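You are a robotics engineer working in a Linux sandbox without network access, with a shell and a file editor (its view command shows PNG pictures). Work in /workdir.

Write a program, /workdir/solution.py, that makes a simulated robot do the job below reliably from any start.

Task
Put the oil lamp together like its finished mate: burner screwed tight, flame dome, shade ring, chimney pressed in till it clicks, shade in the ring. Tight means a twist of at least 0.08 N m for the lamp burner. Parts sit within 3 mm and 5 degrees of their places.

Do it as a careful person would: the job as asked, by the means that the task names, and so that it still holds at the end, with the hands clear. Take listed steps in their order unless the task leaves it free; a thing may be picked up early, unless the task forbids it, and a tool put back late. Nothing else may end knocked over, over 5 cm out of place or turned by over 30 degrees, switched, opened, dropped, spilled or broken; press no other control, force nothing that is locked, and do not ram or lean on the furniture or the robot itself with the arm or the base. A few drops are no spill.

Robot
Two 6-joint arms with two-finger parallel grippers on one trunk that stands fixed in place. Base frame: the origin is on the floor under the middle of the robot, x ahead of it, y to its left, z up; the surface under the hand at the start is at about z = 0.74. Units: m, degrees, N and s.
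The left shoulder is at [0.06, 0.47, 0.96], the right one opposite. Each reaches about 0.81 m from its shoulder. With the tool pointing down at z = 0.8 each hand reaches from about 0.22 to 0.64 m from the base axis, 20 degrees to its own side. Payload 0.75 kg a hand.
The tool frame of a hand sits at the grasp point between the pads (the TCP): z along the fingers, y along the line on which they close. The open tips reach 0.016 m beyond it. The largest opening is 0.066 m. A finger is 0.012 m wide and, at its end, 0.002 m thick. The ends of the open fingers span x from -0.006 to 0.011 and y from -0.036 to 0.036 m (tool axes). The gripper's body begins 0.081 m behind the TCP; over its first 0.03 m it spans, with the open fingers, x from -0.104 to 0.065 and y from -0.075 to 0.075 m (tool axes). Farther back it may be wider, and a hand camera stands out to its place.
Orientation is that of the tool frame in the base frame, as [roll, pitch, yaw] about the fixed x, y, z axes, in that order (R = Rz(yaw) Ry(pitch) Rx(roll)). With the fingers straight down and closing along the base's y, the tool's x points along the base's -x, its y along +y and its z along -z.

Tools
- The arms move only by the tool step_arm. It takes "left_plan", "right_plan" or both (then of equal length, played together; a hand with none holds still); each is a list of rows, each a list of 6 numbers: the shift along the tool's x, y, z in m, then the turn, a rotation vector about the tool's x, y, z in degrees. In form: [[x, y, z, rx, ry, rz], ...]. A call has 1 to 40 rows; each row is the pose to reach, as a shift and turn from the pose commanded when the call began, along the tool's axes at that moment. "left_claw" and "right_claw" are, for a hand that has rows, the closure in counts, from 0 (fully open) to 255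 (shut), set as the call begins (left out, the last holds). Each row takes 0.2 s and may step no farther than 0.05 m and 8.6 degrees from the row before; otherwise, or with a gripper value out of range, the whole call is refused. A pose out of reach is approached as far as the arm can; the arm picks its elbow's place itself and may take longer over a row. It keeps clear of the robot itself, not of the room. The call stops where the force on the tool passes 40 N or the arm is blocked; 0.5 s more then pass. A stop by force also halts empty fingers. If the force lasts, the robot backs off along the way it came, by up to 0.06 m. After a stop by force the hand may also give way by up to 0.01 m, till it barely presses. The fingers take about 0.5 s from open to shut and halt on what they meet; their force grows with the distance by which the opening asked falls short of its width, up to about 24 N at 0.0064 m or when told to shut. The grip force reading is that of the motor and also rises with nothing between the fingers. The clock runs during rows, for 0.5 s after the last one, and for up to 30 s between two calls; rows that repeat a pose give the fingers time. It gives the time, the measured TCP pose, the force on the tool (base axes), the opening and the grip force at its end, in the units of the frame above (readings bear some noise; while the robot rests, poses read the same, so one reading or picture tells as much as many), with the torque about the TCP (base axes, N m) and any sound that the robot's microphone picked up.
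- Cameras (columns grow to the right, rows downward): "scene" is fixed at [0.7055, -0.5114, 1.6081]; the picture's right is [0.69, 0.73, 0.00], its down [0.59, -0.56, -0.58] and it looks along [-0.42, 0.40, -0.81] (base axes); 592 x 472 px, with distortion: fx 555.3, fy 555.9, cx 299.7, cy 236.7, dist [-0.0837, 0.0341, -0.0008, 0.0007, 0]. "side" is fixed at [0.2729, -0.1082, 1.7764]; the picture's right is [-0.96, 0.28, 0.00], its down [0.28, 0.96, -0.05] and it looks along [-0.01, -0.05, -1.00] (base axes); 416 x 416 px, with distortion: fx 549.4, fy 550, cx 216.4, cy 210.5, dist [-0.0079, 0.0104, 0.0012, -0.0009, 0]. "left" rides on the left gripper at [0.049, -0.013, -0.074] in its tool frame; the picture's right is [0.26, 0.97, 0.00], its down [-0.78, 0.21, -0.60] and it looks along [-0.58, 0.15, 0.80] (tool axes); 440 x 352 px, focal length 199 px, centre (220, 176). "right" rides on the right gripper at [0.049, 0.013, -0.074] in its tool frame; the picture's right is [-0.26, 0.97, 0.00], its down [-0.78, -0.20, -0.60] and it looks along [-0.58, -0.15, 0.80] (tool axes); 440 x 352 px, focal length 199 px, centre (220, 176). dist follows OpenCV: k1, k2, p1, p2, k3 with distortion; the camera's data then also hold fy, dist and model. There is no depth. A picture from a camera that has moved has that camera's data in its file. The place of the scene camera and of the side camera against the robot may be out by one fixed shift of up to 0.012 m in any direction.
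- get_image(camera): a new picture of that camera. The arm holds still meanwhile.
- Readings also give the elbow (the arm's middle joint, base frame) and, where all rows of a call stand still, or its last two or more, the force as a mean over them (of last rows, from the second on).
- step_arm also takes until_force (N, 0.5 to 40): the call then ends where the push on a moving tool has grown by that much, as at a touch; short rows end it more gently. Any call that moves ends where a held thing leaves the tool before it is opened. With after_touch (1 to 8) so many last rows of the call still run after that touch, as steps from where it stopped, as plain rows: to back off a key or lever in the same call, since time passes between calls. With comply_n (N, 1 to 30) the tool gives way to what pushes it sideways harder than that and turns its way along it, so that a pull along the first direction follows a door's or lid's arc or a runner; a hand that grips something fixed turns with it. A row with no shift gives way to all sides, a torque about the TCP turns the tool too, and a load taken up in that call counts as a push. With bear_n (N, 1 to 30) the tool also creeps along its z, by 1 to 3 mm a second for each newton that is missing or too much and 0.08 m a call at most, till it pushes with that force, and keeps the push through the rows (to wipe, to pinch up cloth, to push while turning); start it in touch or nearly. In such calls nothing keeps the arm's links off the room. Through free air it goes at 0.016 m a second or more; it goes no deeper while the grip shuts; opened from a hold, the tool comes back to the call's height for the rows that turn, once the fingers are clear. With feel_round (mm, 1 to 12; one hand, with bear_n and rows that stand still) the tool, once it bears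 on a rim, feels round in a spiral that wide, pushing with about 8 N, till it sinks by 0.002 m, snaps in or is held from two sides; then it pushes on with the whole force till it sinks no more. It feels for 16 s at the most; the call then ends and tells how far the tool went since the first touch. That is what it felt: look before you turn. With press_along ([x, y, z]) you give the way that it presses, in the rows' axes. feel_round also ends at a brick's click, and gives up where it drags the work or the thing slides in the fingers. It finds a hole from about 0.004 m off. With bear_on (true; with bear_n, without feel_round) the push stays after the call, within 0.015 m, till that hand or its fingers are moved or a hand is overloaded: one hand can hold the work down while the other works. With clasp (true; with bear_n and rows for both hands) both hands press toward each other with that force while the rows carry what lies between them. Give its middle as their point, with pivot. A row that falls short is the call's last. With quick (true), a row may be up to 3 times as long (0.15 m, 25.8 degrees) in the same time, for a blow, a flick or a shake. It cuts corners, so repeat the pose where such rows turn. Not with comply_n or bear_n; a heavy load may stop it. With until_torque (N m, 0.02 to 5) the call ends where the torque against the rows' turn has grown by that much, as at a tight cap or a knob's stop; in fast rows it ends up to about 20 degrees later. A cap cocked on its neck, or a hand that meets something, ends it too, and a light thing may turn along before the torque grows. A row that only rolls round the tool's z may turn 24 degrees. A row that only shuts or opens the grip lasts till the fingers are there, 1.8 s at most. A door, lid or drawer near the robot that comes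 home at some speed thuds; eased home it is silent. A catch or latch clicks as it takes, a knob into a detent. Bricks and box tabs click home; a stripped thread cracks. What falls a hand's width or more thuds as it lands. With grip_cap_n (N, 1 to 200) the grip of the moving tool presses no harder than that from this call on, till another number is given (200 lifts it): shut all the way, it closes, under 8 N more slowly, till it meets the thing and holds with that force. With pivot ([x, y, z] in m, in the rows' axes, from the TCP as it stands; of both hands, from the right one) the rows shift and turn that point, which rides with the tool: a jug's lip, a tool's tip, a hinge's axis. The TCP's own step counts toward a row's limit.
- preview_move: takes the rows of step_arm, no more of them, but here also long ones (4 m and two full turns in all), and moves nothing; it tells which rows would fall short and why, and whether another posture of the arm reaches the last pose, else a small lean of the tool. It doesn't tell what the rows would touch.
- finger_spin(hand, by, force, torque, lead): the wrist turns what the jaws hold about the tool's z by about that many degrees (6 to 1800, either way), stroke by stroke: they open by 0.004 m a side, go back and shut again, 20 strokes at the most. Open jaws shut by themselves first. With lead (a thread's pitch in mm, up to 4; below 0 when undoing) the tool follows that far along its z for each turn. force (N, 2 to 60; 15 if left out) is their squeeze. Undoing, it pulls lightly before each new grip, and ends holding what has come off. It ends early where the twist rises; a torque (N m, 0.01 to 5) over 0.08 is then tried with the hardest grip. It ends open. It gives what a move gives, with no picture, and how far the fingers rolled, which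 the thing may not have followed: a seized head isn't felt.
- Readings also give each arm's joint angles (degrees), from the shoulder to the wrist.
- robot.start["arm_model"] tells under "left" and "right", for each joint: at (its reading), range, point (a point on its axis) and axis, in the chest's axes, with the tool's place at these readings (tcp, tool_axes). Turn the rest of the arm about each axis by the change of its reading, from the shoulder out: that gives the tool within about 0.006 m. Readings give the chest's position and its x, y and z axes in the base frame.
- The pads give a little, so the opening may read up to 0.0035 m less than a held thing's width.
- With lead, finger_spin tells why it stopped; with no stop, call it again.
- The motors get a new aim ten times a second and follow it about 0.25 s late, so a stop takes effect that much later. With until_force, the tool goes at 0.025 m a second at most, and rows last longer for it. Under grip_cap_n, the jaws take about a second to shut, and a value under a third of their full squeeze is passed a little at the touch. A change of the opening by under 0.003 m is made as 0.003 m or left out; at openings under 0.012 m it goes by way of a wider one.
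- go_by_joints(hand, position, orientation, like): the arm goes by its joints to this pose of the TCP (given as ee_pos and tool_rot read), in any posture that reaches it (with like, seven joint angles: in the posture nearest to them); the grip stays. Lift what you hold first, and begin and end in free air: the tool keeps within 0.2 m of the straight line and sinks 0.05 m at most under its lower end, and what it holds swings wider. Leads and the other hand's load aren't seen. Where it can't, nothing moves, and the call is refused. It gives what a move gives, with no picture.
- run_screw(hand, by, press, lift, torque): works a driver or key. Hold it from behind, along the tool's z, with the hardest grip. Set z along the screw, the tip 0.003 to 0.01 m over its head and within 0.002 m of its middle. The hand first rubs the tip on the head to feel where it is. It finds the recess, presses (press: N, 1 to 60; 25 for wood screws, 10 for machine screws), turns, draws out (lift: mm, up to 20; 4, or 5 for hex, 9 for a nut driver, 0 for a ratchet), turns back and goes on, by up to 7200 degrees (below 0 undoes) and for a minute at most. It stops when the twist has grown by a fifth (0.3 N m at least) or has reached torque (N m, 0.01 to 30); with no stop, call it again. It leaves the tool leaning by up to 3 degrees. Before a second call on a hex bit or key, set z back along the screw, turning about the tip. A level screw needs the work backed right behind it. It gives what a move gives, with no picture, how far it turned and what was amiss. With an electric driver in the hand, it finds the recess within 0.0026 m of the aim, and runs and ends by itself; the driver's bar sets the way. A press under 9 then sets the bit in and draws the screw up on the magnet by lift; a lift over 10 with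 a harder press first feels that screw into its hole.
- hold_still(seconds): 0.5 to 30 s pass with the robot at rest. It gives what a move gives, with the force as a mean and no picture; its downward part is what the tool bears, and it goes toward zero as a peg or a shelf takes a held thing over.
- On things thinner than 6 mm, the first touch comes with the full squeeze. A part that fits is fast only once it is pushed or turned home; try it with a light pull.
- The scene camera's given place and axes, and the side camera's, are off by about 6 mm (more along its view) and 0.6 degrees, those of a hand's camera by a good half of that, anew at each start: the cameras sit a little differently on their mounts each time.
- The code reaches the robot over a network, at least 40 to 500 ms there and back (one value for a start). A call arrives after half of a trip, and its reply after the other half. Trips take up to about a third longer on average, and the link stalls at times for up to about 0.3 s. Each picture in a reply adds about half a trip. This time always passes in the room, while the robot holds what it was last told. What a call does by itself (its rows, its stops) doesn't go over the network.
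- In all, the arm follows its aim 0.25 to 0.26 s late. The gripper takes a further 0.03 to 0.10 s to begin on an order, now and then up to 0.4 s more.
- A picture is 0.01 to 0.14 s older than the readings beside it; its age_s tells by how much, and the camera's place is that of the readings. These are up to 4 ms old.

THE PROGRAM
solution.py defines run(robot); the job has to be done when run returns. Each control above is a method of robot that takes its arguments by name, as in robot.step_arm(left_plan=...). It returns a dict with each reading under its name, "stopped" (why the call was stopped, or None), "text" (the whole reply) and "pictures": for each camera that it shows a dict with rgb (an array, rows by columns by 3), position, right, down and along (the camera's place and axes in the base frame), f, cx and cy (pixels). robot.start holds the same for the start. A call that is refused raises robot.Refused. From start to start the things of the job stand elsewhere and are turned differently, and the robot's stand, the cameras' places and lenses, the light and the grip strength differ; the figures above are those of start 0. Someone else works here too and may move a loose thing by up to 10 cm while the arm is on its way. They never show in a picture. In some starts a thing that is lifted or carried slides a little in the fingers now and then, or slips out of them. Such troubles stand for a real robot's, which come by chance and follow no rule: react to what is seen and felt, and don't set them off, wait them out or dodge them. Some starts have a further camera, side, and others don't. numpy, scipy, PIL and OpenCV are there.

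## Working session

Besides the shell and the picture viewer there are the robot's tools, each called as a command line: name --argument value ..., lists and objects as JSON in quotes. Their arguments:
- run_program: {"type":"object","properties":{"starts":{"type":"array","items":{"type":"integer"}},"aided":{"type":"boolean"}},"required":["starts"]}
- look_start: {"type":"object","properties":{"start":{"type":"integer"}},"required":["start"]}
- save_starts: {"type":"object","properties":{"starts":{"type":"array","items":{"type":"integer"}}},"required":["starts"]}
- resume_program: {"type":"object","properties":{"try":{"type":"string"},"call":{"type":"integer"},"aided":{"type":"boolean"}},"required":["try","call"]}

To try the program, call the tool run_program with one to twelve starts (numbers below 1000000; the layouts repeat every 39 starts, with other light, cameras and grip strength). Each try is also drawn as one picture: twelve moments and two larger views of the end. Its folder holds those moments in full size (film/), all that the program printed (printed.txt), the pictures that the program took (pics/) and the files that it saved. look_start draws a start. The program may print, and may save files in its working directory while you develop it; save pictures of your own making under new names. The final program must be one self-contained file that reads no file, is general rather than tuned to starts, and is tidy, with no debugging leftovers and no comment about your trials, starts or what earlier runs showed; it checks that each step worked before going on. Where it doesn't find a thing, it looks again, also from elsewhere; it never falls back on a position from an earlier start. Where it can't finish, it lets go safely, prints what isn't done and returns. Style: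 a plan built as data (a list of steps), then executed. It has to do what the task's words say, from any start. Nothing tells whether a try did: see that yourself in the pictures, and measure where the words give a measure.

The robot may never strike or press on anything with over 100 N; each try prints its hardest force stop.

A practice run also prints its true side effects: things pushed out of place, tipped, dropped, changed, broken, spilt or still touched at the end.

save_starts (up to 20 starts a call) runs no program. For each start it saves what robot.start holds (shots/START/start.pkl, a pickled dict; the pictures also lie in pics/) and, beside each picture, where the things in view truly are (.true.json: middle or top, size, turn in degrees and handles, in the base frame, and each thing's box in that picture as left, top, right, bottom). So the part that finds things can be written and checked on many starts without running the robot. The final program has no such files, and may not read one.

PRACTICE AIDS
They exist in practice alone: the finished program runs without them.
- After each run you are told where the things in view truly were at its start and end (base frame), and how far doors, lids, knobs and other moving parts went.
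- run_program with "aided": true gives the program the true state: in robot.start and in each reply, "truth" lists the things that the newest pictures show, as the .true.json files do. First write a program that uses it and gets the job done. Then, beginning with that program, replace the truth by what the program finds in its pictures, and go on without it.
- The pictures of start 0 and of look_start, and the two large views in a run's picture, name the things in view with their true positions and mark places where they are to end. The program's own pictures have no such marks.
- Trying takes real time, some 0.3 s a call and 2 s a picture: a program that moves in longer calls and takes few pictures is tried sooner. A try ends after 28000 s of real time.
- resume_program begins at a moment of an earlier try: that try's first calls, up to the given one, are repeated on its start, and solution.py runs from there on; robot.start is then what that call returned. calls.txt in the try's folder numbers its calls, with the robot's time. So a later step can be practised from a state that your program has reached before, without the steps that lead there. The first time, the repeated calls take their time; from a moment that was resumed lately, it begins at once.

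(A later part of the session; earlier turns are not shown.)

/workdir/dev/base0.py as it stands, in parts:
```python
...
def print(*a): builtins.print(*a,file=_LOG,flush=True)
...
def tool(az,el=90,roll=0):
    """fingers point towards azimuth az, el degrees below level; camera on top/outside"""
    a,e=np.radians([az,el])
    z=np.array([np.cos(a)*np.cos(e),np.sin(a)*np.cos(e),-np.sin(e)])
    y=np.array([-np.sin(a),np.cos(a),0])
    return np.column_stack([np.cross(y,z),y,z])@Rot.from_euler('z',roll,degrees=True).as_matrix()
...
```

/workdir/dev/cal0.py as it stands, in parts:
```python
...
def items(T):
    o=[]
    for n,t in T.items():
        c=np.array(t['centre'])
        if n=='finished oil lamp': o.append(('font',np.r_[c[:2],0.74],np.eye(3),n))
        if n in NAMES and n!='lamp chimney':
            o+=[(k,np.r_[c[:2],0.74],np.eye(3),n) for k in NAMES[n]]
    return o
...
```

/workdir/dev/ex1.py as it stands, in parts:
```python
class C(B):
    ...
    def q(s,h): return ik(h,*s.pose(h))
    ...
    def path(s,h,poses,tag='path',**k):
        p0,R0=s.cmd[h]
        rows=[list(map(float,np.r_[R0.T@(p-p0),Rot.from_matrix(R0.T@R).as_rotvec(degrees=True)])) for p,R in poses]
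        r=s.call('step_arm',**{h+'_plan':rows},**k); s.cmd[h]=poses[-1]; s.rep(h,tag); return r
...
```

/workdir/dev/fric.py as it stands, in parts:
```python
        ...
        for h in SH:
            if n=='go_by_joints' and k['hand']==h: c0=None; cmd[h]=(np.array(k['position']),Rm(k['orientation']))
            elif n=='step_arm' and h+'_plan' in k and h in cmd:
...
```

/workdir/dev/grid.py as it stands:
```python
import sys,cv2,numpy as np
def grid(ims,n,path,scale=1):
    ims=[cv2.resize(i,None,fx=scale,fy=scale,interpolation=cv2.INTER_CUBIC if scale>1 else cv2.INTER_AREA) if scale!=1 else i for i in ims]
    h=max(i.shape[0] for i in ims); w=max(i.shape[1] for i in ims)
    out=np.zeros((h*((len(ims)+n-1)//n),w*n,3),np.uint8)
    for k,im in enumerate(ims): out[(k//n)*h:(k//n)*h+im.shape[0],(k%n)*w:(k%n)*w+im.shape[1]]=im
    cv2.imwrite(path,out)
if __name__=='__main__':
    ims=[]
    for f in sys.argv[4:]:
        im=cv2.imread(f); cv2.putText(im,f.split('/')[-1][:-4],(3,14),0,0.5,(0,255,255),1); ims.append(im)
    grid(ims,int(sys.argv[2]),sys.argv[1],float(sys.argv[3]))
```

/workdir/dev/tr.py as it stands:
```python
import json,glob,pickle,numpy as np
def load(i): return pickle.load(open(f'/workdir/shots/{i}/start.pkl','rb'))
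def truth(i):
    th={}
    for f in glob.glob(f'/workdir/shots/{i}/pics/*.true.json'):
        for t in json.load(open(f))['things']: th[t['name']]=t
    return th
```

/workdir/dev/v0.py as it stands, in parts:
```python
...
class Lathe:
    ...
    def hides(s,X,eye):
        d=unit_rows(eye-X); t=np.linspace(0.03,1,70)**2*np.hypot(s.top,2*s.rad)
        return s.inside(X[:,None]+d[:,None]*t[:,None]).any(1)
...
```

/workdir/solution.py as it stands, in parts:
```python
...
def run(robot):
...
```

View /workdir/out/g.png

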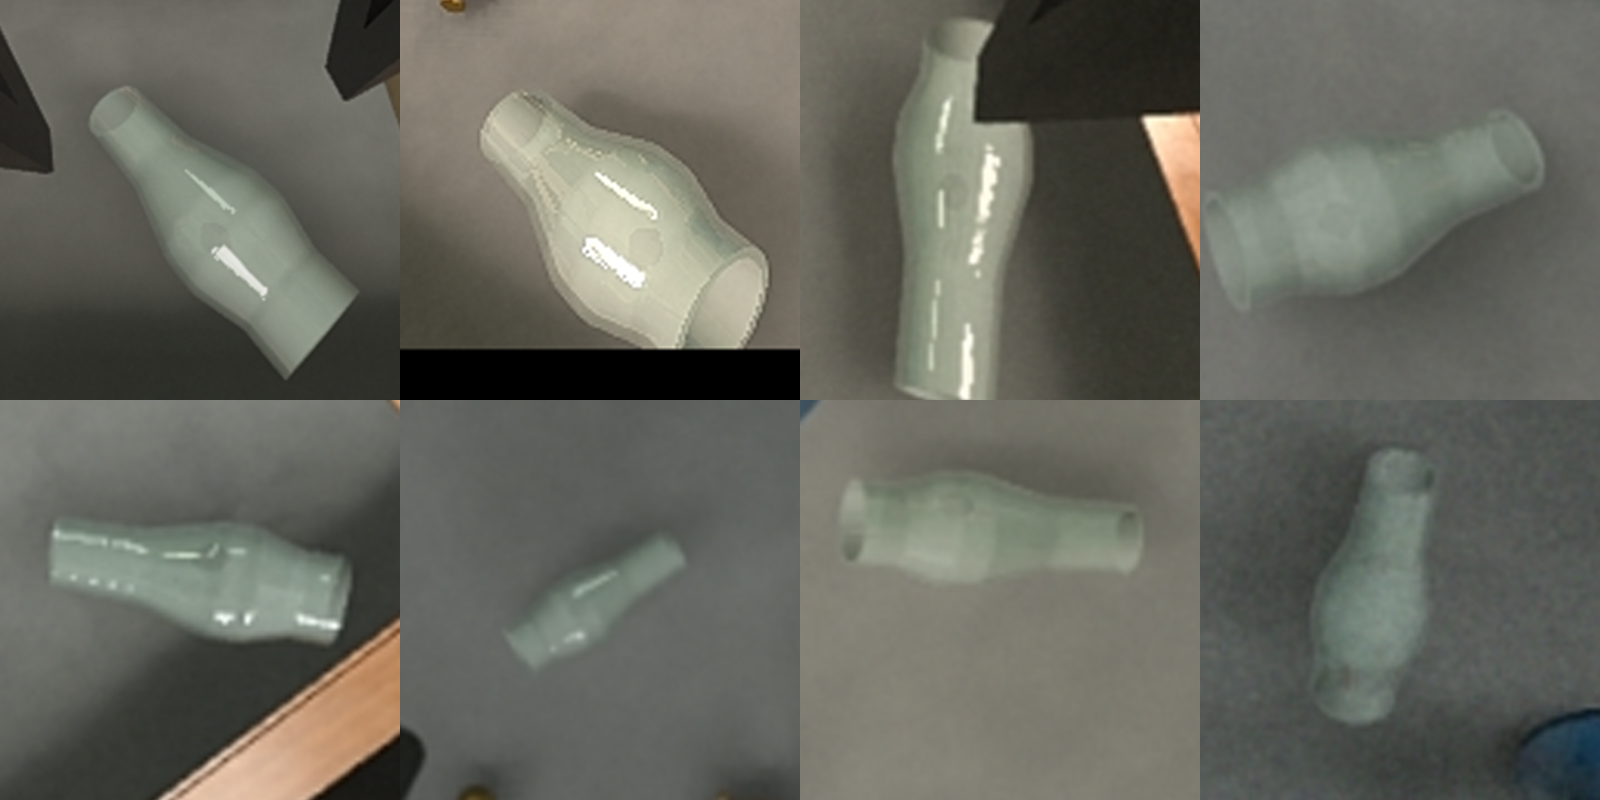

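```bash
mkdir -p /workdir/src; cd /workdir/src; cat > s1_base.py <<'E'
"""Puts an oil lamp together: burner, flame dome, shade ring, chimney and shade.

The parts are solids of revolution whose outlines are fitted in the pictures. One Kalman filter
holds their poses together with the errors of the arms and cameras, so that every picture also
calibrates the robot. PLAN, at the end of the file, lists the steps; run() works through it.
Lengths are in m and angles in degrees, but for twists (rad) and the drawn profiles (mm).
"""
import itertools
from dataclasses import dataclass, field, replace

import cv2
import numpy as np
from scipy.spatial.transform import Rotation

TABLE = 0.74
HANDS = ('left', 'right')
X, Y, Z = np.eye(3)
norm = np.linalg.norm


# ---------------------------------------------------------------- geometry

def unit(v):
    return v / np.maximum(norm(v, axis=-1, keepdims=True), 1e-12)


def ramp(x, low, high):
    return np.clip((x - low) / (high - low), 0, 1)


def spin(axis, degrees):
    return cv2.Rodrigues(axis * np.radians(degrees))[0]


def angle(a, b):
    return np.degrees(np.arccos(np.clip(unit(a) @ unit(b), -1, 1)))


def pose(place=(0, 0, 0), axes=None):
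    frame = np.eye(4)
    frame[:3, 3] = place
    if axes is not None:
        frame[:3, :3] = axes
    return frame


def inverse(frame):
    return pose(-frame[:3, 3] @ frame[:3, :3], frame[:3, :3].T)


def carry(frame, points):
    return np.asarray(points) @ frame[:3, :3].T + frame[:3, 3]


def shifted(frame, by):
    return pose(frame[:3, 3] + by, frame[:3, :3])


def nudged(frame, twist):
    """The frame shifted by twist[:3] and turned about its own origin by twist[3:]."""
    return pose(frame[:3, 3] + twist[:3], cv2.Rodrigues(twist[3:])[0] @ frame[:3, :3])


def change(a, b):
    """The twist that nudges frame a onto frame b."""
    turn = Rotation.from_matrix(b[:3, :3] @ a[:3, :3].T).as_rotvec()
    return np.concatenate([b[:3, 3] - a[:3, 3], turn])


def spread(mm, degrees):
    """The covariance of a twist with these standard deviations."""
    sigma = np.concatenate([np.ones(3) * mm / 1000, np.ones(3) * np.radians(degrees)])
    return np.diag(sigma ** 2)


# ---------------------------------------------------------------- the arms' build

SHOULDER = {'left': np.array([0.06, 0.47, 0.96]), 'right': np.array([0.06, -0.47, 0.96])}
MIRROR = {'left': -1, 'right': 1}
UPPER_ARM, FOREARM, WRIST_TO_TCP = np.array([0.05955, 0, 0.3]), 0.3, 0.1997
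JOINT_LOW = np.array([-40, -95, 16, -165, -100, -168])
JOINT_HIGH = np.array([125, 66, 172, 165, 121, 168])
OPEN = 0.066
FINGERTIP = np.array([0.004, 0, 0.016])
# Cuts through a finger: z, least x, most x, outer face (mm from the pad).
FINGER = np.array([[16, -0.8, 8.8, 2.7], [-20, -13.4, 16.3, 17.5], [-45, -20, 23, 29],
                   [-75, -20, 23, 28]]) / 1000


def chain(hand, q):
    """The elbow, the wrist and the tool's frame at joint angles q."""
    side = MIRROR[hand]
    axes = spin(Z, side * q[0]) @ spin(Y, q[1])
    elbow = SHOULDER[hand] + axes @ UPPER_ARM
    axes = axes @ spin(Y, q[2] - 90)
    wrist = elbow + axes[:, 0] * FOREARM
    axes = axes @ spin(X, side * q[3]) @ spin(Y, q[4]) @ spin(X, side * q[5]) @ spin(Y, 90)
    return elbow, wrist, pose(wrist + axes[:, 2] * WRIST_TO_TCP, axes)


def forward(hand, q):
    return chain(hand, q)[2]


def postures(hand, tool):
    """The joint angles, for both ways of the wrist, that put the tool at this frame."""
    side, upper = MIRROR[hand], norm(UPPER_ARM)
    wrist = tool[:3, 3] - tool[:3, 2] * WRIST_TO_TCP - SHOULDER[hand]
    far = norm(wrist)
    if not 0.05 < far < upper + FOREARM:
        return []
    swing, rise, crook, lean, bend = np.degrees([
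        np.arctan2(wrist[1], wrist[0]), np.arcsin(wrist[2] / far),
        np.arctan2(UPPER_ARM[0], UPPER_ARM[2]),
        np.arccos((upper ** 2 + far ** 2 - FOREARM ** 2) / (2 * upper * far)),
        np.arccos((upper ** 2 + FOREARM ** 2 - far ** 2) / (2 * upper * FOREARM))])
    q2, q3 = 90 - rise - lean - crook, 180 - bend + crook
    m = (spin(Z, swing) @ spin(Y, q2 + q3 - 90)).T @ tool[:3, :3] @ spin(Y, -90)
    found = []
    for way in (1, -1):
        q4, q5, q6 = np.degrees([np.arctan2(way * m[1, 0], -way * m[2, 0]),
                                 way * np.arccos(np.clip(m[0, 0], -1, 1)),
                                 np.arctan2(way * m[0, 1], way * m[0, 2])])
        found.append(np.array([side * swing, q2, q3, side * q4, q5, side * q6]))
    return found


def posture_near(hand, tool, near):
    found = [near + (q - near + 180) % 360 - 180 for q in postures(hand, tool)]
    return min(found, key=lambda q: norm(q - near), default=None)


def leeway(q):
    """How many degrees a posture keeps from the joints' ends and from a straight wrist."""
    return min((q - JOINT_LOW).min(), (JOINT_HIGH - q).min(), abs(q[4]) - 14)


def box_points(x, y, z, step=0.016):
    ticks = [np.linspace(a, b, int((b - a) / step) + 2) for a, b in (x, y, z)]
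    points = np.stack(np.meshgrid(*ticks), -1).reshape(-1, 3)
    return points[((points == points.min(0)) | (points == points.max(0))).any(1)]


GRIPPER_BOXES = [((-0.03, 0.035), (-0.075, 0.075), (-0.125, -0.078)),
                 ((0.03, 0.085), (-0.036, 0.036), (-0.125, -0.06)),
                 ((-0.104, -0.03), (-0.03, 0.03), (-0.135, -0.085)),
                 ((-0.036, 0.036), (-0.036, 0.036), (-0.235, -0.125))]
GRIPPER = np.vstack([box_points(*box) for box in GRIPPER_BOXES])


def finger_cuts(gap, heights):
    """The corners of both fingers at these heights along the tool: [finger, cut, corner, xyz]."""
    low, high, outer = (np.interp(-heights, -FINGER[:, 0], FINGER[:, k]) for k in (1, 2, 3))
    corners = np.stack([np.stack([x, gap / 2 + y * outer, heights], -1)
                        for x in (low, high) for y in (0, 1)], 1)
    return np.stack([corners, corners * [1, -1, 1]])

E
cat > s2_vision.py <<'E'

# ---------------------------------------------------------------- shapes

class Shape:
    """A solid of revolution, drawn as closed loops of (radius, height) in mm, anticlockwise."""
    CELL = 0.0001

    def __init__(self, colour, *loops):
        loops = [np.array(loop) / 1000 for loop in loops]
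        self.colour = colour
        self.start = np.vstack(loops)
        self.run = np.vstack([np.roll(loop, -1, 0) - loop for loop in loops])
        before = np.vstack([loop - np.roll(loop, 1, 0) for loop in loops])
        self.normal, self.normal_before = (unit(d[:, ::-1] * [1, -1]) for d in (self.run, before))
        self.radius, self.height = self.start.max(0)
        self.middle = Z * self.height / 2
        self.size = np.hypot(self.radius, self.height / 2)
        solid = np.zeros((int(self.height / self.CELL) + 6, int(self.radius / self.CELL) + 5), np.uint8)
        for loop in loops:
            cv2.fillPoly(solid, [np.round(loop / self.CELL + [0, 2]).astype(np.int32)], 1)
        self.solid = cv2.erode(solid, np.ones((3, 3), np.uint8)) > 0
        heights = np.linspace(0, self.height, int(self.height / 0.003) + 2)
        rows = solid[np.round(heights / self.CELL + 2).astype(int)]
        self.skin = np.column_stack([(rows * np.arange(rows.shape[1])).max(1) * self.CELL, heights])

    def points(self):
        """Points spread over the outside."""
        turn = np.radians(np.arange(0, 360, 30))
        r, z = self.skin[np.linspace(0, len(self.skin) - 1, 7).astype(int)].T[..., None]
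        return np.stack([r * np.cos(turn), r * np.sin(turn), z + 0 * turn], -1).reshape(-1, 3)

    def distance(self, points):
        """How far points keep from the outside; below zero within it."""
        r = np.hypot(points[:, 0], points[:, 1])[:, None] - self.skin[:, 0]
        z = np.maximum(abs(points[:, 2:] - self.skin[:, 1]) - 0.0015, 0)
        return np.where(z > 0, np.hypot(np.maximum(r, 0), z), r).min(1)

    def blocks(self, starts, ways, length):
        """Which of these rays pass through the solid within their length."""
        nearest = ((self.middle - starts) * ways).sum(1)
        half = np.sqrt(np.maximum(self.size ** 2 + nearest ** 2 - ((self.middle - starts) ** 2).sum(1), 0))
        first, last = np.maximum(nearest - half, 0.0002), np.minimum(nearest + half, length)
        blocked = last > first
        t = first[blocked, None] + (last - first)[blocked, None] * np.linspace(0, 1, 90) ** 1.5
        at = starts[blocked, None] + ways[blocked, None] * t[..., None]
        row = np.clip(at[..., 2] / self.CELL + 2.5, 0, self.solid.shape[0] - 1).astype(int)
        column = np.minimum(np.hypot(at[..., 0], at[..., 1]) / self.CELL + 0.5, self.solid.shape[1] - 1)
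        blocked[blocked] = self.solid[row, column.astype(int)].any(1)
        return blocked

    def edges(self, eye, step):
        """Edge points that can be seen from the eye, with their tangents and outward ways."""
        off, facing = np.hypot(eye[0], eye[1]), np.arctan2(eye[1], eye[0])
        r, z = self.start.T
        a, b = self.normal_before, self.normal

        count = np.where(r > 0, 2 * np.pi * r / step + 6, 0).astype(int)
        i = np.repeat(np.arange(len(r)), count)
        turn = 2 * np.pi * (np.arange(len(i)) - (np.cumsum(count) - count)[i] + i % 2 / 2) / count[i]
        front_a, front_b = (n[i, 0] * (off * np.cos(turn) - r[i]) + n[i, 1] * (eye[2] - z[i]) > 0
                            for n in (a, b))
        convex, sharp = a[:, 0] * b[:, 1] > a[:, 1] * b[:, 0], (a * b).sum(1) < 0.6
        keep = (front_a != front_b) & convex[i] | front_a & front_b & sharp[i]
        i, turn = i[keep], turn[keep]
        circles = np.column_stack([turn, self.start[i], np.tile([0, 1, 0], (len(i), 1)), unit(a + b)[i]])

        grazing = (b[:, 0] * r - b[:, 1] * (eye[2] - z)) / np.maximum(b[:, 0] * off, 1e-9)
        count = np.where((b[:, 0] > 1e-6) & (abs(grazing) < 1), norm(self.run, axis=1) / step + 0.8, 0)
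        count = count.astype(int)
        i = np.repeat(np.arange(len(r)), count)
        along = (np.arange(len(i)) - (np.cumsum(count) - count)[i] + 0.5) / count[i]
        sides = [np.column_stack([way * np.arccos(grazing[i]), self.start[i] + self.run[i] * along[:, None],
                                  np.insert(unit(self.run)[i], 1, 0, axis=1), b[i]]) for way in (1, -1)]

        rows = np.vstack([circles] + sides)
        cos, sin = np.cos(rows[:, 0] + facing), np.sin(rows[:, 0] + facing)
        points, tangents, outward = (
            np.column_stack([out * cos - side * sin, out * sin + side * cos, up])
            for out, side, up in ((rows[:, 1], 0, rows[:, 2]), rows[:, 3:6].T, (rows[:, 6], 0, rows[:, 7])))
        seen = ~self.blocks(points + outward * 0.0001, unit(eye - points), np.inf)
        return points[seen], tangents[seen], outward[seen]


SHAPES = {
    'font': Shape('blue', [(0, 0), (39.8, 0), (39.8, 4.4), (26.2, 9), (16.4, 15.4), (13, 22.6), (12.7, 27.9),
                           (13.9, 33.7), (22.9, 40.6), (34, 46.9), (39.4, 52.1), (41.1, 61), (39.9, 67.9),
                           (32.3, 75.2), (24.1, 82.6), (15.3, 85.8), (14.3, 95.9), (11, 96), (10.8, 87),
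                           (0, 87)]),
    'burner': Shape('brass', [(0, 0), (10.9, 0), (10.8, 6), (13.7, 6), (19.9, 11.5), (20, 15.4), (24, 15.6),
                              (24, 16.3), (20.5, 16.3), (20.5, 24.4), (6.1, 24.4), (6, 38), (4.7, 40), (0, 40)]),
    'dome': Shape('brass', [(11.1, 0), (12.4, 0), (12.4, 18.4), (11.2, 22.4), (7, 27), (6, 27), (10, 22),
                            (11.1, 18)]),
    'ring': Shape('brass', [(40.9, 0), (49.3, 0), (49.9, 8.8), (48.5, 9), (47.4, 1.7), (40.9, 1.2)],
                  [(21, 0), (25.1, 0), (25.2, 7), (21, 7.2)]),
    'chimney': Shape('glass', [(15.5, 0), (17, 0), (17, 15), (21.5, 33), (21.5, 43), (17.5, 58), (13.5, 75),
                               (12.5, 108), (11, 108), (12, 75), (20, 43), (20, 33), (15.5, 15)]),
    'shade': Shape('pink', [(42.9, 0), (46.2, 0), (45.9, 8.1), (49.2, 12), (49.8, 18.3), (47.7, 28.5),
                            (44.1, 38.2), (36.7, 48), (30.5, 55.6), (25.3, 58.7), (24.8, 69.1), (21.6, 69.1),
                            (21.5, 58.5), (33, 48), (44, 25)]),
}
COLLAR = 0.086


# ---------------------------------------------------------------- pictures

def sample(image, uv):
    uv = uv.astype(np.float32)
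    return cv2.remap(image, uv[..., 0], uv[..., 1], cv2.INTER_LINEAR, borderMode=cv2.BORDER_CONSTANT)


def disc(radius):
    return cv2.getStructuringElement(cv2.MORPH_ELLIPSE, (2 * radius + 1, 2 * radius + 1))


@dataclass
class Outline:
    """A shape's edge points in the room and in a picture; rim marks those against the background."""
    points: np.ndarray
    uv: np.ndarray
    normal: np.ndarray
    rim: np.ndarray
    share: float


@dataclass
class Fit:
    """A fitted frame, what the picture says of a twist from it, and how well it agrees."""
    frame: np.ndarray
    information: np.ndarray
    pull: np.ndarray
    quality: float
    share: float


class View:
    """One picture with its lens, its place and the parts of it that the robot leaves free."""

    def __init__(self, camera, picture, frame):
        self.camera, self.frame = camera, frame
        self.image = picture['rgb'].astype(np.float32)
        self.focal = np.array([picture['f'], picture.get('fy', picture['f'])])
        self.centre = np.array([picture['cx'], picture['cy']]) - 0.5
        self.bend = np.array(picture.get('dist', np.zeros(5)), float)
        self.free = np.ones(self.image.shape[:2], np.float32)
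        self.colours = {}

    def lens(self, local):
        depth = np.maximum(local[..., 2], 0.004)
        x, y = local[..., 0] / depth, local[..., 1] / depth
        if self.bend.any():
            k1, k2, p1, p2, k3 = self.bend
            r = np.minimum(x * x + y * y, 1)
            gain = 1 + r * (k1 + r * (k2 + r * k3))
            x, y = (x * gain + 2 * p1 * x * y + p2 * (r + 2 * x * x),
                    y * gain + 2 * p2 * x * y + p1 * (r + 2 * y * y))
        return np.stack([x, y], -1) * self.focal + self.centre

    def project(self, points):
        return self.lens(carry(inverse(self.frame), points))

    def depth(self, points):
        return (points - self.frame[:3, 3]) @ self.frame[:3, 2]

    def scale(self, points):
        """Pixels to the metre at these points."""
        return self.focal[0] / np.maximum(self.depth(points), 0.02)

    def shows(self, points):
        return (sample(self.free, self.project(points)[None])[0] > 0.99) & (self.depth(points) > 0.02)

    def cover(self, solids, margin):
        """Takes convex solids, each given by its corners, out of the free part."""
        mask = np.zeros(self.free.shape, np.uint8)
        for corners in solids:
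            if self.depth(corners).max() > 0.01:
                uv = np.clip(self.project(corners), -4000, 4000)
                cv2.fillConvexPoly(mask, cv2.convexHull(np.round(uv).astype(np.int32)), 1)
        self.free[cv2.dilate(mask, disc(margin)) > 0] = 0

    def sort_colours(self, grey):
        """Maps how much each pixel looks like each material; returns the table's tint and lightness."""
        logs = np.log(cv2.GaussianBlur(self.image, (0, 0), 0.8) + 4)
        tint = np.dstack([logs[..., 0] - logs[..., 1], logs[..., 1] - logs[..., 2], logs.mean(2)])
        spots = table_grid(0.015, (0.22, 0.68), (-0.5, 0.2))
        spots = spots[self.shows(spots)]
        if len(spots) > 250 or grey is None:
            seen = sample(tint, self.project(spots)[None])[0] if len(spots) > 50 else tint.reshape(-1, 3)
            plain = (abs(seen[:, 0]) < 0.15) & (abs(seen[:, 1] - 0.06) < 0.17)
            grey = np.median(seen[plain] if plain.any() else seen, 0)
        red, yellow, light = np.moveaxis(tint - grey.astype(np.float32), -1, 0)
        soft = cv2.GaussianBlur(red, (0, 0), 1.0)
        self.colours = {
            'blue': ramp(-red - yellow, 0.2, 0.5),
            'brass': ramp(yellow, 0.2, 0.55) * ramp(red, 0.55, 0.42) * ramp(red, -0.05, 0.05),
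            'pink': ramp(red, 0.07, 0.17) * ramp(yellow, 0.22, 0.14) * ramp(light, -1.0, -0.6),
            'glass': ramp(-soft, 0.012, 0.055) * ramp(-red - yellow, 0.25, 0.12) * ramp(light, -0.55, -0.25)
            * ramp(-soft, 0.24, 0.16),
            'table': ramp(np.hypot(soft, yellow / 2), 0.06, 0.035) * ramp(abs(light + 0.1), 0.6, 0.45)}
        return grey

    def outline(self, shape, frame, screens=(), spacing=3.0):
        """The shape's edges that neither the robot nor one of the screens (shape, frame) hides."""
        eye = self.frame[:3, 3]
        local_eye = carry(inverse(frame), eye)
        step = max(spacing * norm(local_eye - shape.middle) / self.focal[0], shape.size / 25)
        local, tangents, outward = shape.edges(local_eye, step)
        beside = local + unit(np.cross(tangents, local - local_eye)) * np.sign(
            (np.cross(tangents, local - local_eye) * outward).sum(1))[:, None] * shape.size * 0.04
        rim = ~shape.blocks(np.tile(local_eye, (len(local), 1)), unit(beside - local_eye), np.inf)
        if shape.colour == 'blue':
            rim &= local[:, 2] < COLLAR
        points = carry(frame, local)
        keep = self.shows(points) if len(points) else np.zeros(0, bool)
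        for screen, at in screens:
            starts, goal = carry(inverse(at), points[keep]), carry(inverse(at), eye)
            keep[keep] = ~screen.blocks(starts, unit(goal - starts), norm(goal - starts, axis=1))
        uv = self.project(points[keep])
        along = unit(self.project(carry(frame, local + tangents * 1e-4)[keep]) - uv)
        normal = along[:, ::-1] * [1, -1]
        normal *= np.sign(((self.project(carry(frame, beside)[keep]) - uv) * normal).sum(1))[:, None]
        return Outline(points[keep], uv, normal, rim[keep], rim[keep].sum() / max(rim.sum(), 1))

    def seek(self, uv, normal, reach, image=None):
        """The offset and strength of the edge near each point: any edge, or a fall in the given image."""
        t = np.arange(-reach - 1, reach + 1.01, 0.5)
        line = uv[:, None] + normal[:, None] * t[:, None]
        across = (normal[:, ::-1] * [-1, 1])[:, None]
        values = sum(sample(self.image if image is None else image, line + across * k) for k in (-1, 0, 1)) / 3
        slope = values[:, :-2] - values[:, 2:]
        if image is None:
            light = slope.mean(-1)
            slope = np.sqrt(light ** 2 + 4 * ((slope - light[..., None]) ** 2).sum(-1))
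        slope = np.maximum(slope, 0) * (sample(self.free, line)[:, 1:-1] > 0.99)
        before, here, after, t = slope[:, :-2], slope[:, 1:-1], slope[:, 2:], t[2:-2]
        peaks = here * ((here >= before) & (here > after) & (before > 0) & (after > 0))
        at = np.arange(len(uv)), (peaks * np.exp(-0.6 * (t / reach) ** 2)).argmax(1)
        curve = np.minimum(before[at] - 2 * here[at] + after[at], -1e-6)
        return t[at[1]] + 0.5 * np.clip(0.5 * (before[at] - after[at]) / curve, -1, 1), peaks[at]

    def slopes(self, points, normal, origin):
        """How far each edge point moves along its normal for a twist about the origin."""
        uv = self.project(points)
        push = np.column_stack([((self.project(points + axis * 1e-5) - uv) * normal).sum(1) / 1e-5
                                for axis in np.eye(3)])
        return np.hstack([push, np.cross(points - origin, push)])

    def match(self, shape, frame, reach, screens=()):
        """Slides the outline over its colour's map; returns the best score and its shift in pixels."""
        line = self.outline(shape, frame, screens, 4.0)
        if line.rim.sum() < 10:
            return 0.0, np.zeros(2)
        pick = np.flatnonzero(line.rim)[::max(1, line.rim.sum() // 70)]
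        size = shape.size * self.scale(carry(frame, shape.middle))
        depth = max(1.2, size * (0.04 if shape is SHAPES['ring'] else 0.08))
        ticks = np.linspace(-reach, reach, 2 * int(min(reach / depth * 1.2, 22)) + 3)
        shifts = np.stack(np.meshgrid(ticks, ticks), -1).reshape(-1, 2)
        inside, outside = (line.uv[pick] + way * depth * line.normal[pick] + shifts[:, None] for way in (-1, 1))
        free = sample(self.free, inside) * sample(self.free, outside)
        colour = self.colours[shape.colour]
        score = ((sample(colour, inside) - sample(colour, outside)) * free).sum(1)
        score /= np.maximum(free.sum(1), len(pick) * min(0.55 / line.share, 1.6))
        best = (score - 0.03 * (norm(shifts, axis=1) / reach) ** 2).argmax()
        return score[best], shifts[best]

    def fit(self, shape, frame, expected, prior, screens=(), reaches=(3, 2, 1.5)):
        """Pulls the shape onto the picture's edges, from frame on, under a prior about expected."""
        stiffness = np.linalg.inv(prior)
        for reach in reaches:
            line = self.outline(shape, frame, screens)
            if line.rim.sum() < 10:
                return None
            by_colour = reach > 3
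            offset, strength = self.seek(line.uv, line.normal, reach,
                                         self.colours[shape.colour] if by_colour else None)
            weight = ramp(strength, 0.04, 0.15) * line.rim if by_colour else ramp(strength, 2, 8)
            weight = weight * np.where(line.rim, 1, 0.5) * 8 / reach ** 2
            offset += 0 if by_colour else 0.15 * line.rim
            slopes = self.slopes(line.points, line.normal, frame[:3, 3])
            twist, back = np.zeros(6), change(frame, expected)
            for width, power in ((0.6, 1), (0.4, 1), (0.35, 2), (0.35, 2), (0.35, 2)):
                trust = weight / (1 + ((offset - slopes @ twist) / (reach * width)) ** 2) ** power
                information = slopes.T @ (slopes * trust[:, None])
                twist = np.linalg.solve(information + stiffness, slopes.T @ (trust * offset) + stiffness @ back)
            frame = nudged(frame, twist)
        miss = offset - slopes @ twist
        on_edge = (ramp(abs(miss), 1.0, 0.6) * ramp(strength, 1.5, 4))[line.rim].mean()
        inset = max(1.5, 0.03 * shape.size * self.scale(frame[:3, 3]))
        coloured = sample(self.colours[shape.colour], (line.uv - inset * line.normal)[None])[0][line.rim].mean()
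        return Fit(frame, information, slopes.T @ (trust * miss), on_edge * ramp(coloured, 0.1, 0.45), line.share)


def table_grid(step, x=(0.14, 0.84), y=(-0.66, 0.44)):
    return np.stack(np.meshgrid(np.arange(*x, step), np.arange(*y, step), [TABLE]), -1).reshape(-1, 3)

E
```

```text
(no output)
```

```bash
cd /workdir/src; cat > s3_world.py <<'E'

# ---------------------------------------------------------------- what is known of the room

SEAT = {'burner': 0.0895, 'dome': 0.1139, 'ring': 0.1058, 'chimney': 0.1139, 'shade': 0.1072}
# The ways a part can rest on the table: the lean of its axis and the height of its origin.
RESTS = {'font': [(0, 0)], 'burner': [(0, 0)], 'dome': [(0, 0)], 'ring': [(0, 0)], 'shade': [(0, 0)],
         'chimney': [(97, 0.0266), (0, 0)], 'mate': [(0, 0)]}
MATE_PARTS = {'mate shade': 'shade', 'mate chimney': 'chimney'}
JOINT_DOUBT = np.array([1.3, 0.5, 0.5, 2.5, 1.2, 2.5])
JOINT_DRIFT = np.array([0.3, 0.15, 0.15, 0.25, 0.2, 0.25])
ON_TABLE = spread([25, 25, 0.15], [0.1, 0.1, 20])


def camera_mount(hand):
    side = MIRROR[hand]
    axes = np.array([[-0.2559 * side, 0.9667, 0], [-0.7758, -0.2054 * side, -0.5966],
                     [-0.5768, -0.1527 * side, 0.8025]]).T
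    return pose([0.0488, 0.013 * side, -0.0739], Rotation.from_matrix(axes).as_matrix())


MOUNT = {hand: camera_mount(hand) for hand in HANDS}


def resting(shape, rest, spot, heading=0.0):
    """The frame of a shape that rests on the table with its middle above the spot."""
    axes = spin(Z, heading) @ spin(Y, rest[0])
    middle = axes @ shape.middle
    return pose([spot[0] - middle[0], spot[1] - middle[1], TABLE + rest[1]], axes)


def heading_of(way):
    return np.degrees(np.arctan2(way[1], way[0]))


@dataclass
class Body:
    """A thing, placed in its parent's frame: the table's (None), a hand's or another thing's."""
    shape: Shape
    parent: str
    base: np.ndarray


class World:
    """The Kalman filter over the things' poses and the errors of the arms and the cameras."""

    def __init__(self):
        doubts = {camera: spread(7, 0.6) for camera in ('scene', 'side')}
        for hand in HANDS:
            doubts[hand, 'joints'] = np.diag(np.radians(JOINT_DOUBT) ** 2)
            doubts[hand, 'drift'] = np.diag(np.radians(JOINT_DRIFT) ** 2)
            doubts[hand, 'mount'] = spread(3.2, 0.3)
        doubts.update({name: spread(1, 1) for name in [*RESTS, *MATE_PARTS]})
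        self.slot = {key: slice(6 * i, 6 * i + 6) for i, key in enumerate(doubts)}
        self.state, self.doubt = np.zeros(6 * len(doubts)), np.zeros((6 * len(doubts),) * 2)
        for key, block in doubts.items():
            self.reset(key, block)
        self.bodies, self.fixed, self.grey = {}, {}, {}
        self.joints, self.gap, self.drift_at = {}, {}, {}
        self.finger_fits = dict.fromkeys(HANDS, 0)

    def reset(self, key, block):
        slot = self.slot[key]
        self.state[slot], self.doubt[slot], self.doubt[:, slot] = 0, 0, 0
        self.doubt[slot, slot] = block

    def loosen(self, key, block):
        self.doubt[self.slot[key], self.slot[key]] += block

    def put(self, name, parent, base, doubt):
        self.bodies[name] = Body(SHAPES[MATE_PARTS.get(name, name.replace('mate', 'font'))], parent, base)
        self.reset(name, doubt)

    def forget(self, name):
        self.bodies.pop(name, None)

    def offsets(self, hand, q, state=None):
        """What must be added to the read joint angles q to get the true ones."""
        state = self.state if state is None else state
        kept = np.exp(-norm(q - self.drift_at.get(hand, q)) / 70)
        return np.degrees(state[self.slot[hand, 'joints']] + kept * state[self.slot[hand, 'drift']])

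    def posture(self, hand, state=None):
        return self.joints[hand] + self.offsets(hand, self.joints[hand], state)

    def frame(self, name, state=None):
        """The true frame of a thing or of a hand's tool."""
        state = self.state if state is None else state
        if name in HANDS:
            return forward(name, self.posture(name, state))
        body = self.bodies[name]
        local = nudged(body.base, state[self.slot[name]])
        return self.frame(body.parent, state) @ local if body.parent else local

    def eye(self, camera, state=None):
        state = self.state if state is None else state
        if camera in HANDS:
            return self.frame(camera, state) @ nudged(MOUNT[camera], state[self.slot[camera, 'mount']])
        return nudged(self.fixed[camera], state[self.slot[camera]])

    def middle(self, name):
        return carry(self.frame(name), self.bodies[name].shape.middle)

    def within(self, name, other):
        return inverse(self.frame(other)) @ self.frame(name)

    def keys(self, name):
        """The slots on which a thing's or a tool's frame depends."""
        if name in HANDS:
            return [(name, 'joints'), (name, 'drift')]
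        return [name] + self.keys(self.bodies[name].parent) if name else []

    def sighting(self, camera, name, state, frame=None):
        """A thing's frame, or a given one, in a camera's frame, and its slopes against the state."""
        def local(at):
            return inverse(self.eye(camera, at)) @ (self.frame(name, at) if name else frame)

        keys = self.keys(camera) + [(camera, 'mount')] if camera in HANDS else [camera]
        here, slopes = local(state), np.zeros((6, len(state)))
        for key in set(keys + self.keys(name)):
            for i in range(len(state))[self.slot[key]]:
                moved = state.copy()
                moved[i] += 1e-5
                slopes[:, i] = change(here, local(moved)) / 1e-5
        return here, slopes

    def expectation(self, view, name, frame=None):
        """How unsure it is where a thing, or a given frame, lies against a view (base axes)."""
        slopes = np.kron(np.eye(2), view.frame[:3, :3]) @ self.sighting(view.camera, name, self.state, frame)[1]
        return slopes @ self.doubt @ slopes.T

    def absorb(self, view, name, fit, floor, gate=np.inf):
        """Updates the filter with a fit, unless it is too much of a surprise."""
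        turn = np.kron(np.eye(2), view.frame[:3, :3])
        floor, information = turn.T @ floor @ turn, turn.T @ fit.information @ turn
        damping = np.linalg.inv(np.eye(6) + information @ floor)
        information, pull = damping @ information, damping @ turn.T @ fit.pull
        seen, state = inverse(view.frame) @ fit.frame, self.state
        for _ in range(3):
            here, slopes = self.sighting(view.camera, name, state)
            expected = slopes @ self.doubt @ slopes.T
            mix = np.linalg.inv(np.eye(6) + information @ expected)
            force = mix @ (information @ (change(here, seen) + slopes @ (state - self.state)) + pull)
            state, before = self.state + self.doubt @ slopes.T @ force, state
            if abs(state - before).max() < 0.004:
                break
        self.surprise = force @ (expected + floor) @ force
        if self.surprise > gate:
            return False
        doubt = self.doubt - self.doubt @ slopes.T @ mix @ information @ slopes @ self.doubt
        self.state, self.doubt = state, (doubt + doubt.T) / 2
        view.frame = self.eye(view.camera)
        return True

    def view(self, camera, picture):
        """Makes a picture ready for use: its place, what the robot hides in it and its colours."""
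        for hand in HANDS:
            kept = np.exp(-norm(self.joints[hand] - self.drift_at.get(hand, self.joints[hand])) / 70)
            slot, self.drift_at[hand] = self.slot[hand, 'drift'], self.joints[hand]
            self.state[slot] *= kept
            self.doubt[slot] *= kept
            self.doubt[:, slot] *= kept
            self.loosen((hand, 'drift'), np.diag(np.radians(JOINT_DRIFT) ** 2) * (1 - kept ** 2))
        if camera not in HANDS:
            axes = np.column_stack([picture[key] for key in ('right', 'down', 'along')])
            self.fixed.setdefault(camera, pose(picture['position'], Rotation.from_matrix(axes).as_matrix()))
        view = View(camera, picture, self.eye(camera))
        if camera in HANDS and self.finger_fits[camera] < 2 and self.gap[camera] > OPEN - 0.002:
            self.finger_fits[camera] += self.fit_fingers(view)
        for hand in HANDS:
            elbow, wrist, tool = chain(hand, self.posture(hand))
            cuts = carry(tool, finger_cuts(self.gap[hand], FINGER[:, 0]))
            solids = [finger[k:k + 2].reshape(-1, 3) for finger in cuts for k in range(len(FINGER) - 1)]
            if hand != camera:
                ball = unit(box_points((-1, 1), (-1, 1), (-1, 1), 1.1)) * 0.04
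                solids += [carry(tool, list(itertools.product(*box))) for box in GRIPPER_BOXES]
                solids += [np.vstack([a + ball, b + ball]) for a, b in ((SHOULDER[hand], elbow), (elbow, wrist))]
            view.cover(solids, 3)
        self.grey[camera] = view.sort_colours(self.grey.get(camera))
        return view

    def fit_fingers(self, view):
        """Finds the place of a hand's camera on its mount from the edges of its open fingers."""
        cuts = finger_cuts(OPEN, FINGER[:2, 0])
        cuts[:, 1, 0, 1] += [0.0034, -0.0034]
        points, tangents, inner = [], [], []
        for (tip, back) in cuts:
            for a, b, count in ((tip[0], back[0], 24), (tip[0], tip[2], 4), (tip[3], back[3], 24)):
                points += list(np.linspace(a, b, count + 2)[1:-1])
                tangents += [b - a] * count
                inner += [0.8 * tip.mean(0) + 0.2 * back.mean(0)] * count
        points, tangents, inner = np.array(points), np.array(tangents), np.array(inner)
        tool = expected = self.frame(view.camera)
        uv = view.project(carry(tool, points))
        normal = unit(view.project(carry(tool, points + tangents * 0.01)) - uv)[:, ::-1] * [1, -1]
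        normal *= np.sign(((uv - view.project(carry(tool, inner))) * normal).sum(1))[:, None]
        dark = -np.log(cv2.GaussianBlur(view.image.mean(2), (0, 0), 0.6) + 10)
        shifts = np.array(list(itertools.product(np.linspace(-0.0105, 0.0105, 15), repeat=3)))
        uv = view.project(carry(tool, points) + shifts[:, None])
        score = np.clip(sample(dark, uv - 3 * normal) - sample(dark, uv + 3 * normal), -0.25, 0.25).mean(1)
        tool = shifted(tool, shifts[score.argmax()])
        stiffness = np.linalg.inv(spread(6, 0.3))
        for reach in (6, 4, 3, 2):
            at = carry(tool, points)
            offset, strength = view.seek(view.project(at), normal, reach, dark)
            slopes, twist = view.slopes(at, normal, tool[:3, 3]), np.zeros(6)
            for _ in range(4):
                miss = offset - slopes @ twist
                trust = ramp(strength, 0.03, 0.12) / (1 + (miss / (0.3 * reach)) ** 2) * 4 / reach ** 2
                information = slopes.T @ (slopes * trust[:, None])
                twist = np.linalg.solve(information + stiffness,
                                        slopes.T @ (trust * offset) + stiffness @ change(tool, expected))
            tool = nudged(tool, twist)
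        fit = Fit(tool, information, slopes.T @ (trust * miss), np.mean((abs(miss) < 0.8) & (strength > 0.03)), 1)
        return fit.quality > 0.7 and self.absorb(view, view.camera, fit, spread(0.6, 0.3), 40)

    def screens(self, *but):
        return [(body.shape, self.frame(name)) for name, body in self.bodies.items()
                if name not in but and body.shape.colour != 'glass']

    @staticmethod
    def locate(view, shape, expected, doubt, screens):
        """Fits a shape near where it is expected, by colour first if that is unsure by some pixels."""
        middle = carry(expected, shape.middle)
        uv, scale = view.project(middle), view.scale(middle)
        slopes = view.slopes(np.array([middle, middle]), np.eye(2), expected[:3, 3])
        blur = slopes @ doubt @ slopes.T
        reach, start, reaches = 3 * np.sqrt(np.linalg.eigvalsh(blur)[-1]), expected, (3, 2, 1.5)
        if reach > 4:
            for reach in (reach, reach / 4) if reach > 25 else (reach,):
                shift = view.match(shape, start, min(reach, 70), screens)[1]
                shift += view.project(carry(start, shape.middle)) - uv
                start = nudged(expected, doubt @ slopes.T @ np.linalg.solve(blur, shift))
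            reaches = [r for r in (12, 8, 5, 4) if r <= max(4, 0.2 * shape.size * scale)] + [3, 2, 1.5]
        return view.fit(shape, start, expected, 2 * doubt + spread(0.4, 0.5), screens, reaches)

    def track(self, view, name):
        """Updates the filter from a thing in a view: True if seen, False if missed, None if out of sight."""
        shape, frame, screens = self.bodies[name].shape, self.frame(name), self.screens(name)
        middle = carry(frame, shape.middle)
        if view.depth(middle) < 0.03 or abs(view.project(middle) - view.centre).max() > 380:
            return None
        share = view.outline(shape, frame, screens, 6).share
        if share < 0.15:
            return None
        self.last_fit = fit = self.locate(view, shape, frame, self.expectation(view, name), screens)
        if fit and fit.quality > 0.5:
            ray = middle - view.frame[:3, 3]
            blur = 0.25 / (shape.size * view.scale(middle))
            floor = spread(0.25 + norm(ray), 0.3 + np.degrees(blur) * 2)
            floor[:3, :3] += np.outer(ray, ray) * blur ** 2
            if self.absorb(view, name, fit, floor, 30):
                return True
        return False if share > 0.45 else None

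    def observe(self, view):
        """Tracks everything in a view, the largest first, and tells what was seen and what was missed."""
        def rank(name):
            shape = self.bodies[name].shape
            return shape.size * view.scale(self.middle(name)) * (0.3 if shape.colour == 'glass' else 1)

        names = sorted(set(self.bodies) - {'mate chimney'}, key=rank, reverse=True)
        return {name: self.track(view, name) for name in names}

    def suspects(self, view, name):
        """The frames at which a view seems to show a thing resting on the table."""
        shape, rise = (SHAPES['shade'], SEAT['shade']) if name == 'mate' else (SHAPES[name], 0)
        screens, found = self.screens(name), []
        spots = table_grid(0.04)
        middles = spots + Z * (rise + min(shape.height / 2, shape.radius))
        size = shape.size * view.scale(middles)
        total = cv2.integral(view.colours[shape.colour] * view.free)
        half = (0.6 * size + 0.02 * view.scale(middles))[:, None]
        (u0, v0), (u1, v1) = (np.clip(view.project(middles) + way * half, 0, view.free.shape[::-1]).astype(int).T
                              for way in (-1, 1))
        mass = (total[v1, u1] - total[v0, u1] - total[v1, u0] + total[v0, u0]) / size ** 2
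        for spot in spots[(mass > 0.3) & (view.depth(middles) > 0.06)]:
            for rest in RESTS[name]:
                for heading in range(0, 360, 24) if rest[0] % 180 else [0]:
                    frame = shifted(resting(shape, rest, spot, heading), Z * rise)
                    middle = carry(frame, shape.middle)
                    score, shift = view.match(shape, frame, 0.024 * view.scale(middle))
                    if score > 0.25:
                        slopes = view.slopes(np.array([middle, middle]), np.eye(2), middle)[:, :2]
                        found.append((score, shifted(frame, [*np.linalg.solve(slopes, shift), 0])))
        suspects, taken = [], []
        for _, frame in sorted(found, key=lambda entry: -entry[0]):
            middle = carry(frame, shape.middle)
            if (len(taken) < 8 and not self.clashes(name, frame)
                    and not any(norm(middle - at) < 0.02 and axis @ frame[:3, 2] > 0.7 for at, axis in taken)):
                taken.append((middle, frame[:3, 2]))
                fit = self.locate(view, shape, frame, spread([4, 4, 0.5], [0.3, 0.3, 8]), screens)
                if fit and fit.quality > 0.4:
                    rest = min(RESTS[name], key=lambda r: abs(r[0] - angle(frame[:3, 2], Z)))
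                    suspects.append(resting(shape, rest, carry(fit.frame, shape.middle), heading_of(fit.frame[:3, 2])))
        return suspects

    def clashes(self, name, frame):
        """Whether a thing at this frame would stand where another one is."""
        points = carry(frame, SHAPES['shade' if name == 'mate' else name].points())
        return any((body.shape.distance(carry(inverse(self.frame(other)), points)) < 0).mean() > 0.2
                   for other, body in self.bodies.items() if other != name)

    def evidence(self, view, name, frame):
        """How strongly a view speaks for (above zero) or against a thing at this frame."""
        pieces = [(SHAPES.get(name), frame, self.screens(name))]
        if name == 'mate':
            top = (SHAPES['shade'], shifted(frame, Z * SEAT['shade']))
            pieces = [(*top, []), (SHAPES['font'], frame, [top])]
        total = 0
        for shape, at, screens in pieces:
            share = view.outline(shape, at, screens, 6).share if view.depth(at[:3, 3]) > 0.04 else 0
            if share > 0.25:
                doubt = spread([6, 6, 1], [0.3, 0.3, 4]) + self.expectation(view, None, at)
                fit = self.locate(view, shape, at, doubt, screens)
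                score = view.match(shape, fit.frame, 1, screens)[0] if fit else 0
                total += (np.sqrt(max(score, 0) * fit.quality) - 0.45 if fit else -0.45) * share
        return total

    def search(self, name, views):
        """Looks for a thing all over the table in these views and enters it if it is found."""
        options = [(sum(self.evidence(view, name, frame) for view in views), frame)
                   for view in views for frame in self.suspects(view, name)]
        self.options = options
        support, frame = max(options, key=lambda option: option[0], default=(0, None))
        if support < 0.1:
            return False
        self.put(name, None, frame, ON_TABLE / 4)
        if name == 'mate':
            for part, kind in MATE_PARTS.items():
                self.put(part, name, pose(Z * SEAT[kind]), spread(0.5, 0.3))
        for view in views:
            view.frame = self.eye(view.camera)
            self.track(view, 'mate shade' if name == 'mate' else name)
        return True

E
cd /workdir/dev; cat > ld.py <<'E'
import sys,pickle,time; sys.path.insert(0,'/workdir/dev')
def load(*mods):
    g={'__name__':'sol'}; import types; m=types.ModuleType('sol'); sys.modules['sol']=m
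    for f in mods: exec(compile(open('/workdir/src/'+f).read(),f,'exec'),m.__dict__)
    return {k:v for k,v in m.__dict__.items() if not k.startswith('__')}
TRUE={'font':'china lamp font','burner':'lamp burner','dome':'flame dome','ring':'shade ring','shade':'lamp shade','chimney':'lamp chimney','mate':'finished oil lamp'}
E
cat > t_start.py <<'E'
from ld import *
globals().update(load('s1_base.py','s2_vision.py','s3_world.py'))
import tr
np.set_printoptions(linewidth=200,suppress=True,precision=1)
def start(i,cams):
    st=tr.load(i); w=World()
    for h in HANDS: w.joints[h]=np.delete(st[h+'_joint angles'],2); w.gap[h]=st[h+'_finger_gap']
    return st,w,[w.view(c,st['pictures'][c]) for c in cams]
if __name__=='__main__':
  cams=sys.argv[1].split(',')
  for i in eval(sys.argv[2]):
    t0=time.time(); st,w,V=start(i,cams); T=tr.truth(i); o=[]
    for n in('mate','shade','font','ring','burner','dome','chimney'):
        ok=w.search(n,V); t=T.get(TRUE[n]); ev=sorted([e for e,f in w.options],reverse=True)
        if not ok: o.append(f'{n} ---({ev[0] if ev else 0:.2f})'); continue
        e=norm(w.middle(n)[:2]-t['centre'][:2])*1e3 if t else -1
        far=[x for x,f in w.options if norm(f[:2,3]-w.frame(n)[:2,3])>0.03]
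        o.append(f'{n[:2]} {e:.0f}{"!!" if e>22 else ""}({ev[0]:.2f}/{max(far,default=0):.2f})')
        if n=='chimney' and t: o.append(f"{(heading_of(w.frame(n)[:3,2])-t['yaw'])%360:.0f}")
    print(i,' '.join(o),f'{time.time()-t0:.1f}s',flush=True)
E
OMP_NUM_THREADS=1 python3 t_start.py scene,side "range(10)"
```

```text
0 ma 9(0.69/0.00) sh 9(0.52/-0.16) fo 9(0.88/0.87) ri 8(0.60/0.00) bu 3(0.82/-0.01) do 9(0.45/-0.32) ch 10(0.33/0.12) 359 4.8s
1 ma -1(1.03/-0.54) sh 7(1.02/-0.39) fo 4(0.90/0.30) ri 3(0.63/0.00) bu 6(0.84/-0.17) do 6(0.38/-0.12) ch 7(0.69/0.18) 360 7.3s
2 ma 7(1.17/-0.63) sh 8(0.96/0.00) fo 6(0.75/0.00) ri 6(0.35/0.00) bu 11(0.87/-0.33) do 6(0.35/-0.26) ch 6(0.52/0.11) 2 6.2s
3 ma 8(0.72/-0.41) sh 10(0.81/-0.13) fo 10(0.60/-0.07) ri 7(0.47/0.00) bu 5(0.86/-0.52) dome ---(0.08) ch 10(0.55/0.25) 360 6.2s
4 ma -1(0.81/-0.15) sh 8(1.03/-0.05) fo 7(0.83/0.00) ri 6(0.60/0.00) bu 2(0.90/-0.53) dome ---(-0.01) ch 7(0.44/0.30) 286 8.6s
5 ma 7(1.11/-0.42) sh 12(0.96/-0.04) fo 12(0.83/0.00) ri 11(0.71/0.00) bu 12(0.92/0.00) do 11(0.51/-0.06) ch 11(0.73/0.12) 89 7.8s
6 ma 2(0.77/0.17) sh 1(0.85/0.04) fo 2(0.94/0.00) ri 4(0.47/0.00) bu 5(0.95/-0.51) do 2(0.28/0.00) ch 2(0.72/0.23) 360 7.4s
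7 ma 10(0.78/0.00) sh 14(0.47/-0.45) fo 10(0.78/0.00) ri 10(0.67/0.00) bu 15(0.93/-0.55) do 11(0.55/-0.02) ch 10(0.86/0.37) 42 7.5s
8 ma 9(0.54/-0.69) sh 7(0.86/0.00) fo 6(0.83/0.00) ri 6(0.57/0.00) bu 11(0.90/-0.12) do 6(0.62/-0.14) ch 6(0.75/0.20) 1 5.9s
9 ma 3(0.61/0.00) sh 3(0.98/0.00) fo 2(0.68/-0.27) ri 2(0.69/0.00) bu 4(0.87/0.00) do 2(0.45/0.00) ch 3(0.71/0.26) 75 6.2s
```

```bash
cd /workdir/dev; cat > viz.py <<'E'
import cv2,numpy as np
from grid import grid
def overlay(v,lines,box=None,z=2,g=0.8,flip=False,img=None):
    if box is None: box=(0,0,v.image.shape[1],v.image.shape[0])
    x0,y0,x1,y1=box; M=np.array([[-z,0,x1*z],[0,-z,y1*z]],float) if flip else np.array([[z,0,-x0*z],[0,z,-y0*z]],float)
    src=(255*(v.image[...,::-1]/255.)**g).astype(np.uint8) if img is None else cv2.cvtColor((img*255).astype(np.uint8),cv2.COLOR_GRAY2BGR)
    im=cv2.warpAffine(src,M,(int((x1-x0)*z),int((y1-y0)*z)),flags=cv2.INTER_CUBIC)
    for L,col in lines:
        for u,r in zip(L.uv@M[:,:2].T+M[:,2],L.rim): cv2.circle(im,(int(u[0]*8),int(u[1]*8)),5,col if r else (0,255,255),-1,cv2.LINE_AA,3)
    return im
E
cat > /tmp/a.py <<'E'
import sys; sys.path.insert(0,'/workdir/dev')
from t_start import *
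from viz import *
ims=[]
for i,n in ((3,'dome'),(4,'dome'),(6,'dome'),(4,'chimney'),(5,'chimney'),(2,'ring')):
    st,w,V=start(i,['scene','side']); T=tr.truth(i)
    for m in('mate','shade','font','ring','burner','dome','chimney'): w.search(m,V)
    for v in V:
        f=w.frame(n) if n in w.bodies else pose([*T[TRUE[n]]['centre'][:2],TABLE]); u=v.project(carry(f,SHAPES[n].middle)); r=22 if n=='dome' else 44
        ims.append(overlay(v,[(v.outline(SHAPES[n],f),(0,0,255))] if n in w.bodies else [],np.r_[u-r,u+r],88/r))
        ims.append(overlay(v,[],np.r_[u-r,u+r],88/r,img=v.colours[SHAPES[n].colour]*(0.5+0.5*v.free)+0.2*(1-v.free)))
grid(ims,8,'/workdir/out/g.png')
E
python3 /tmp/a.py
```

```text
(no output)
```

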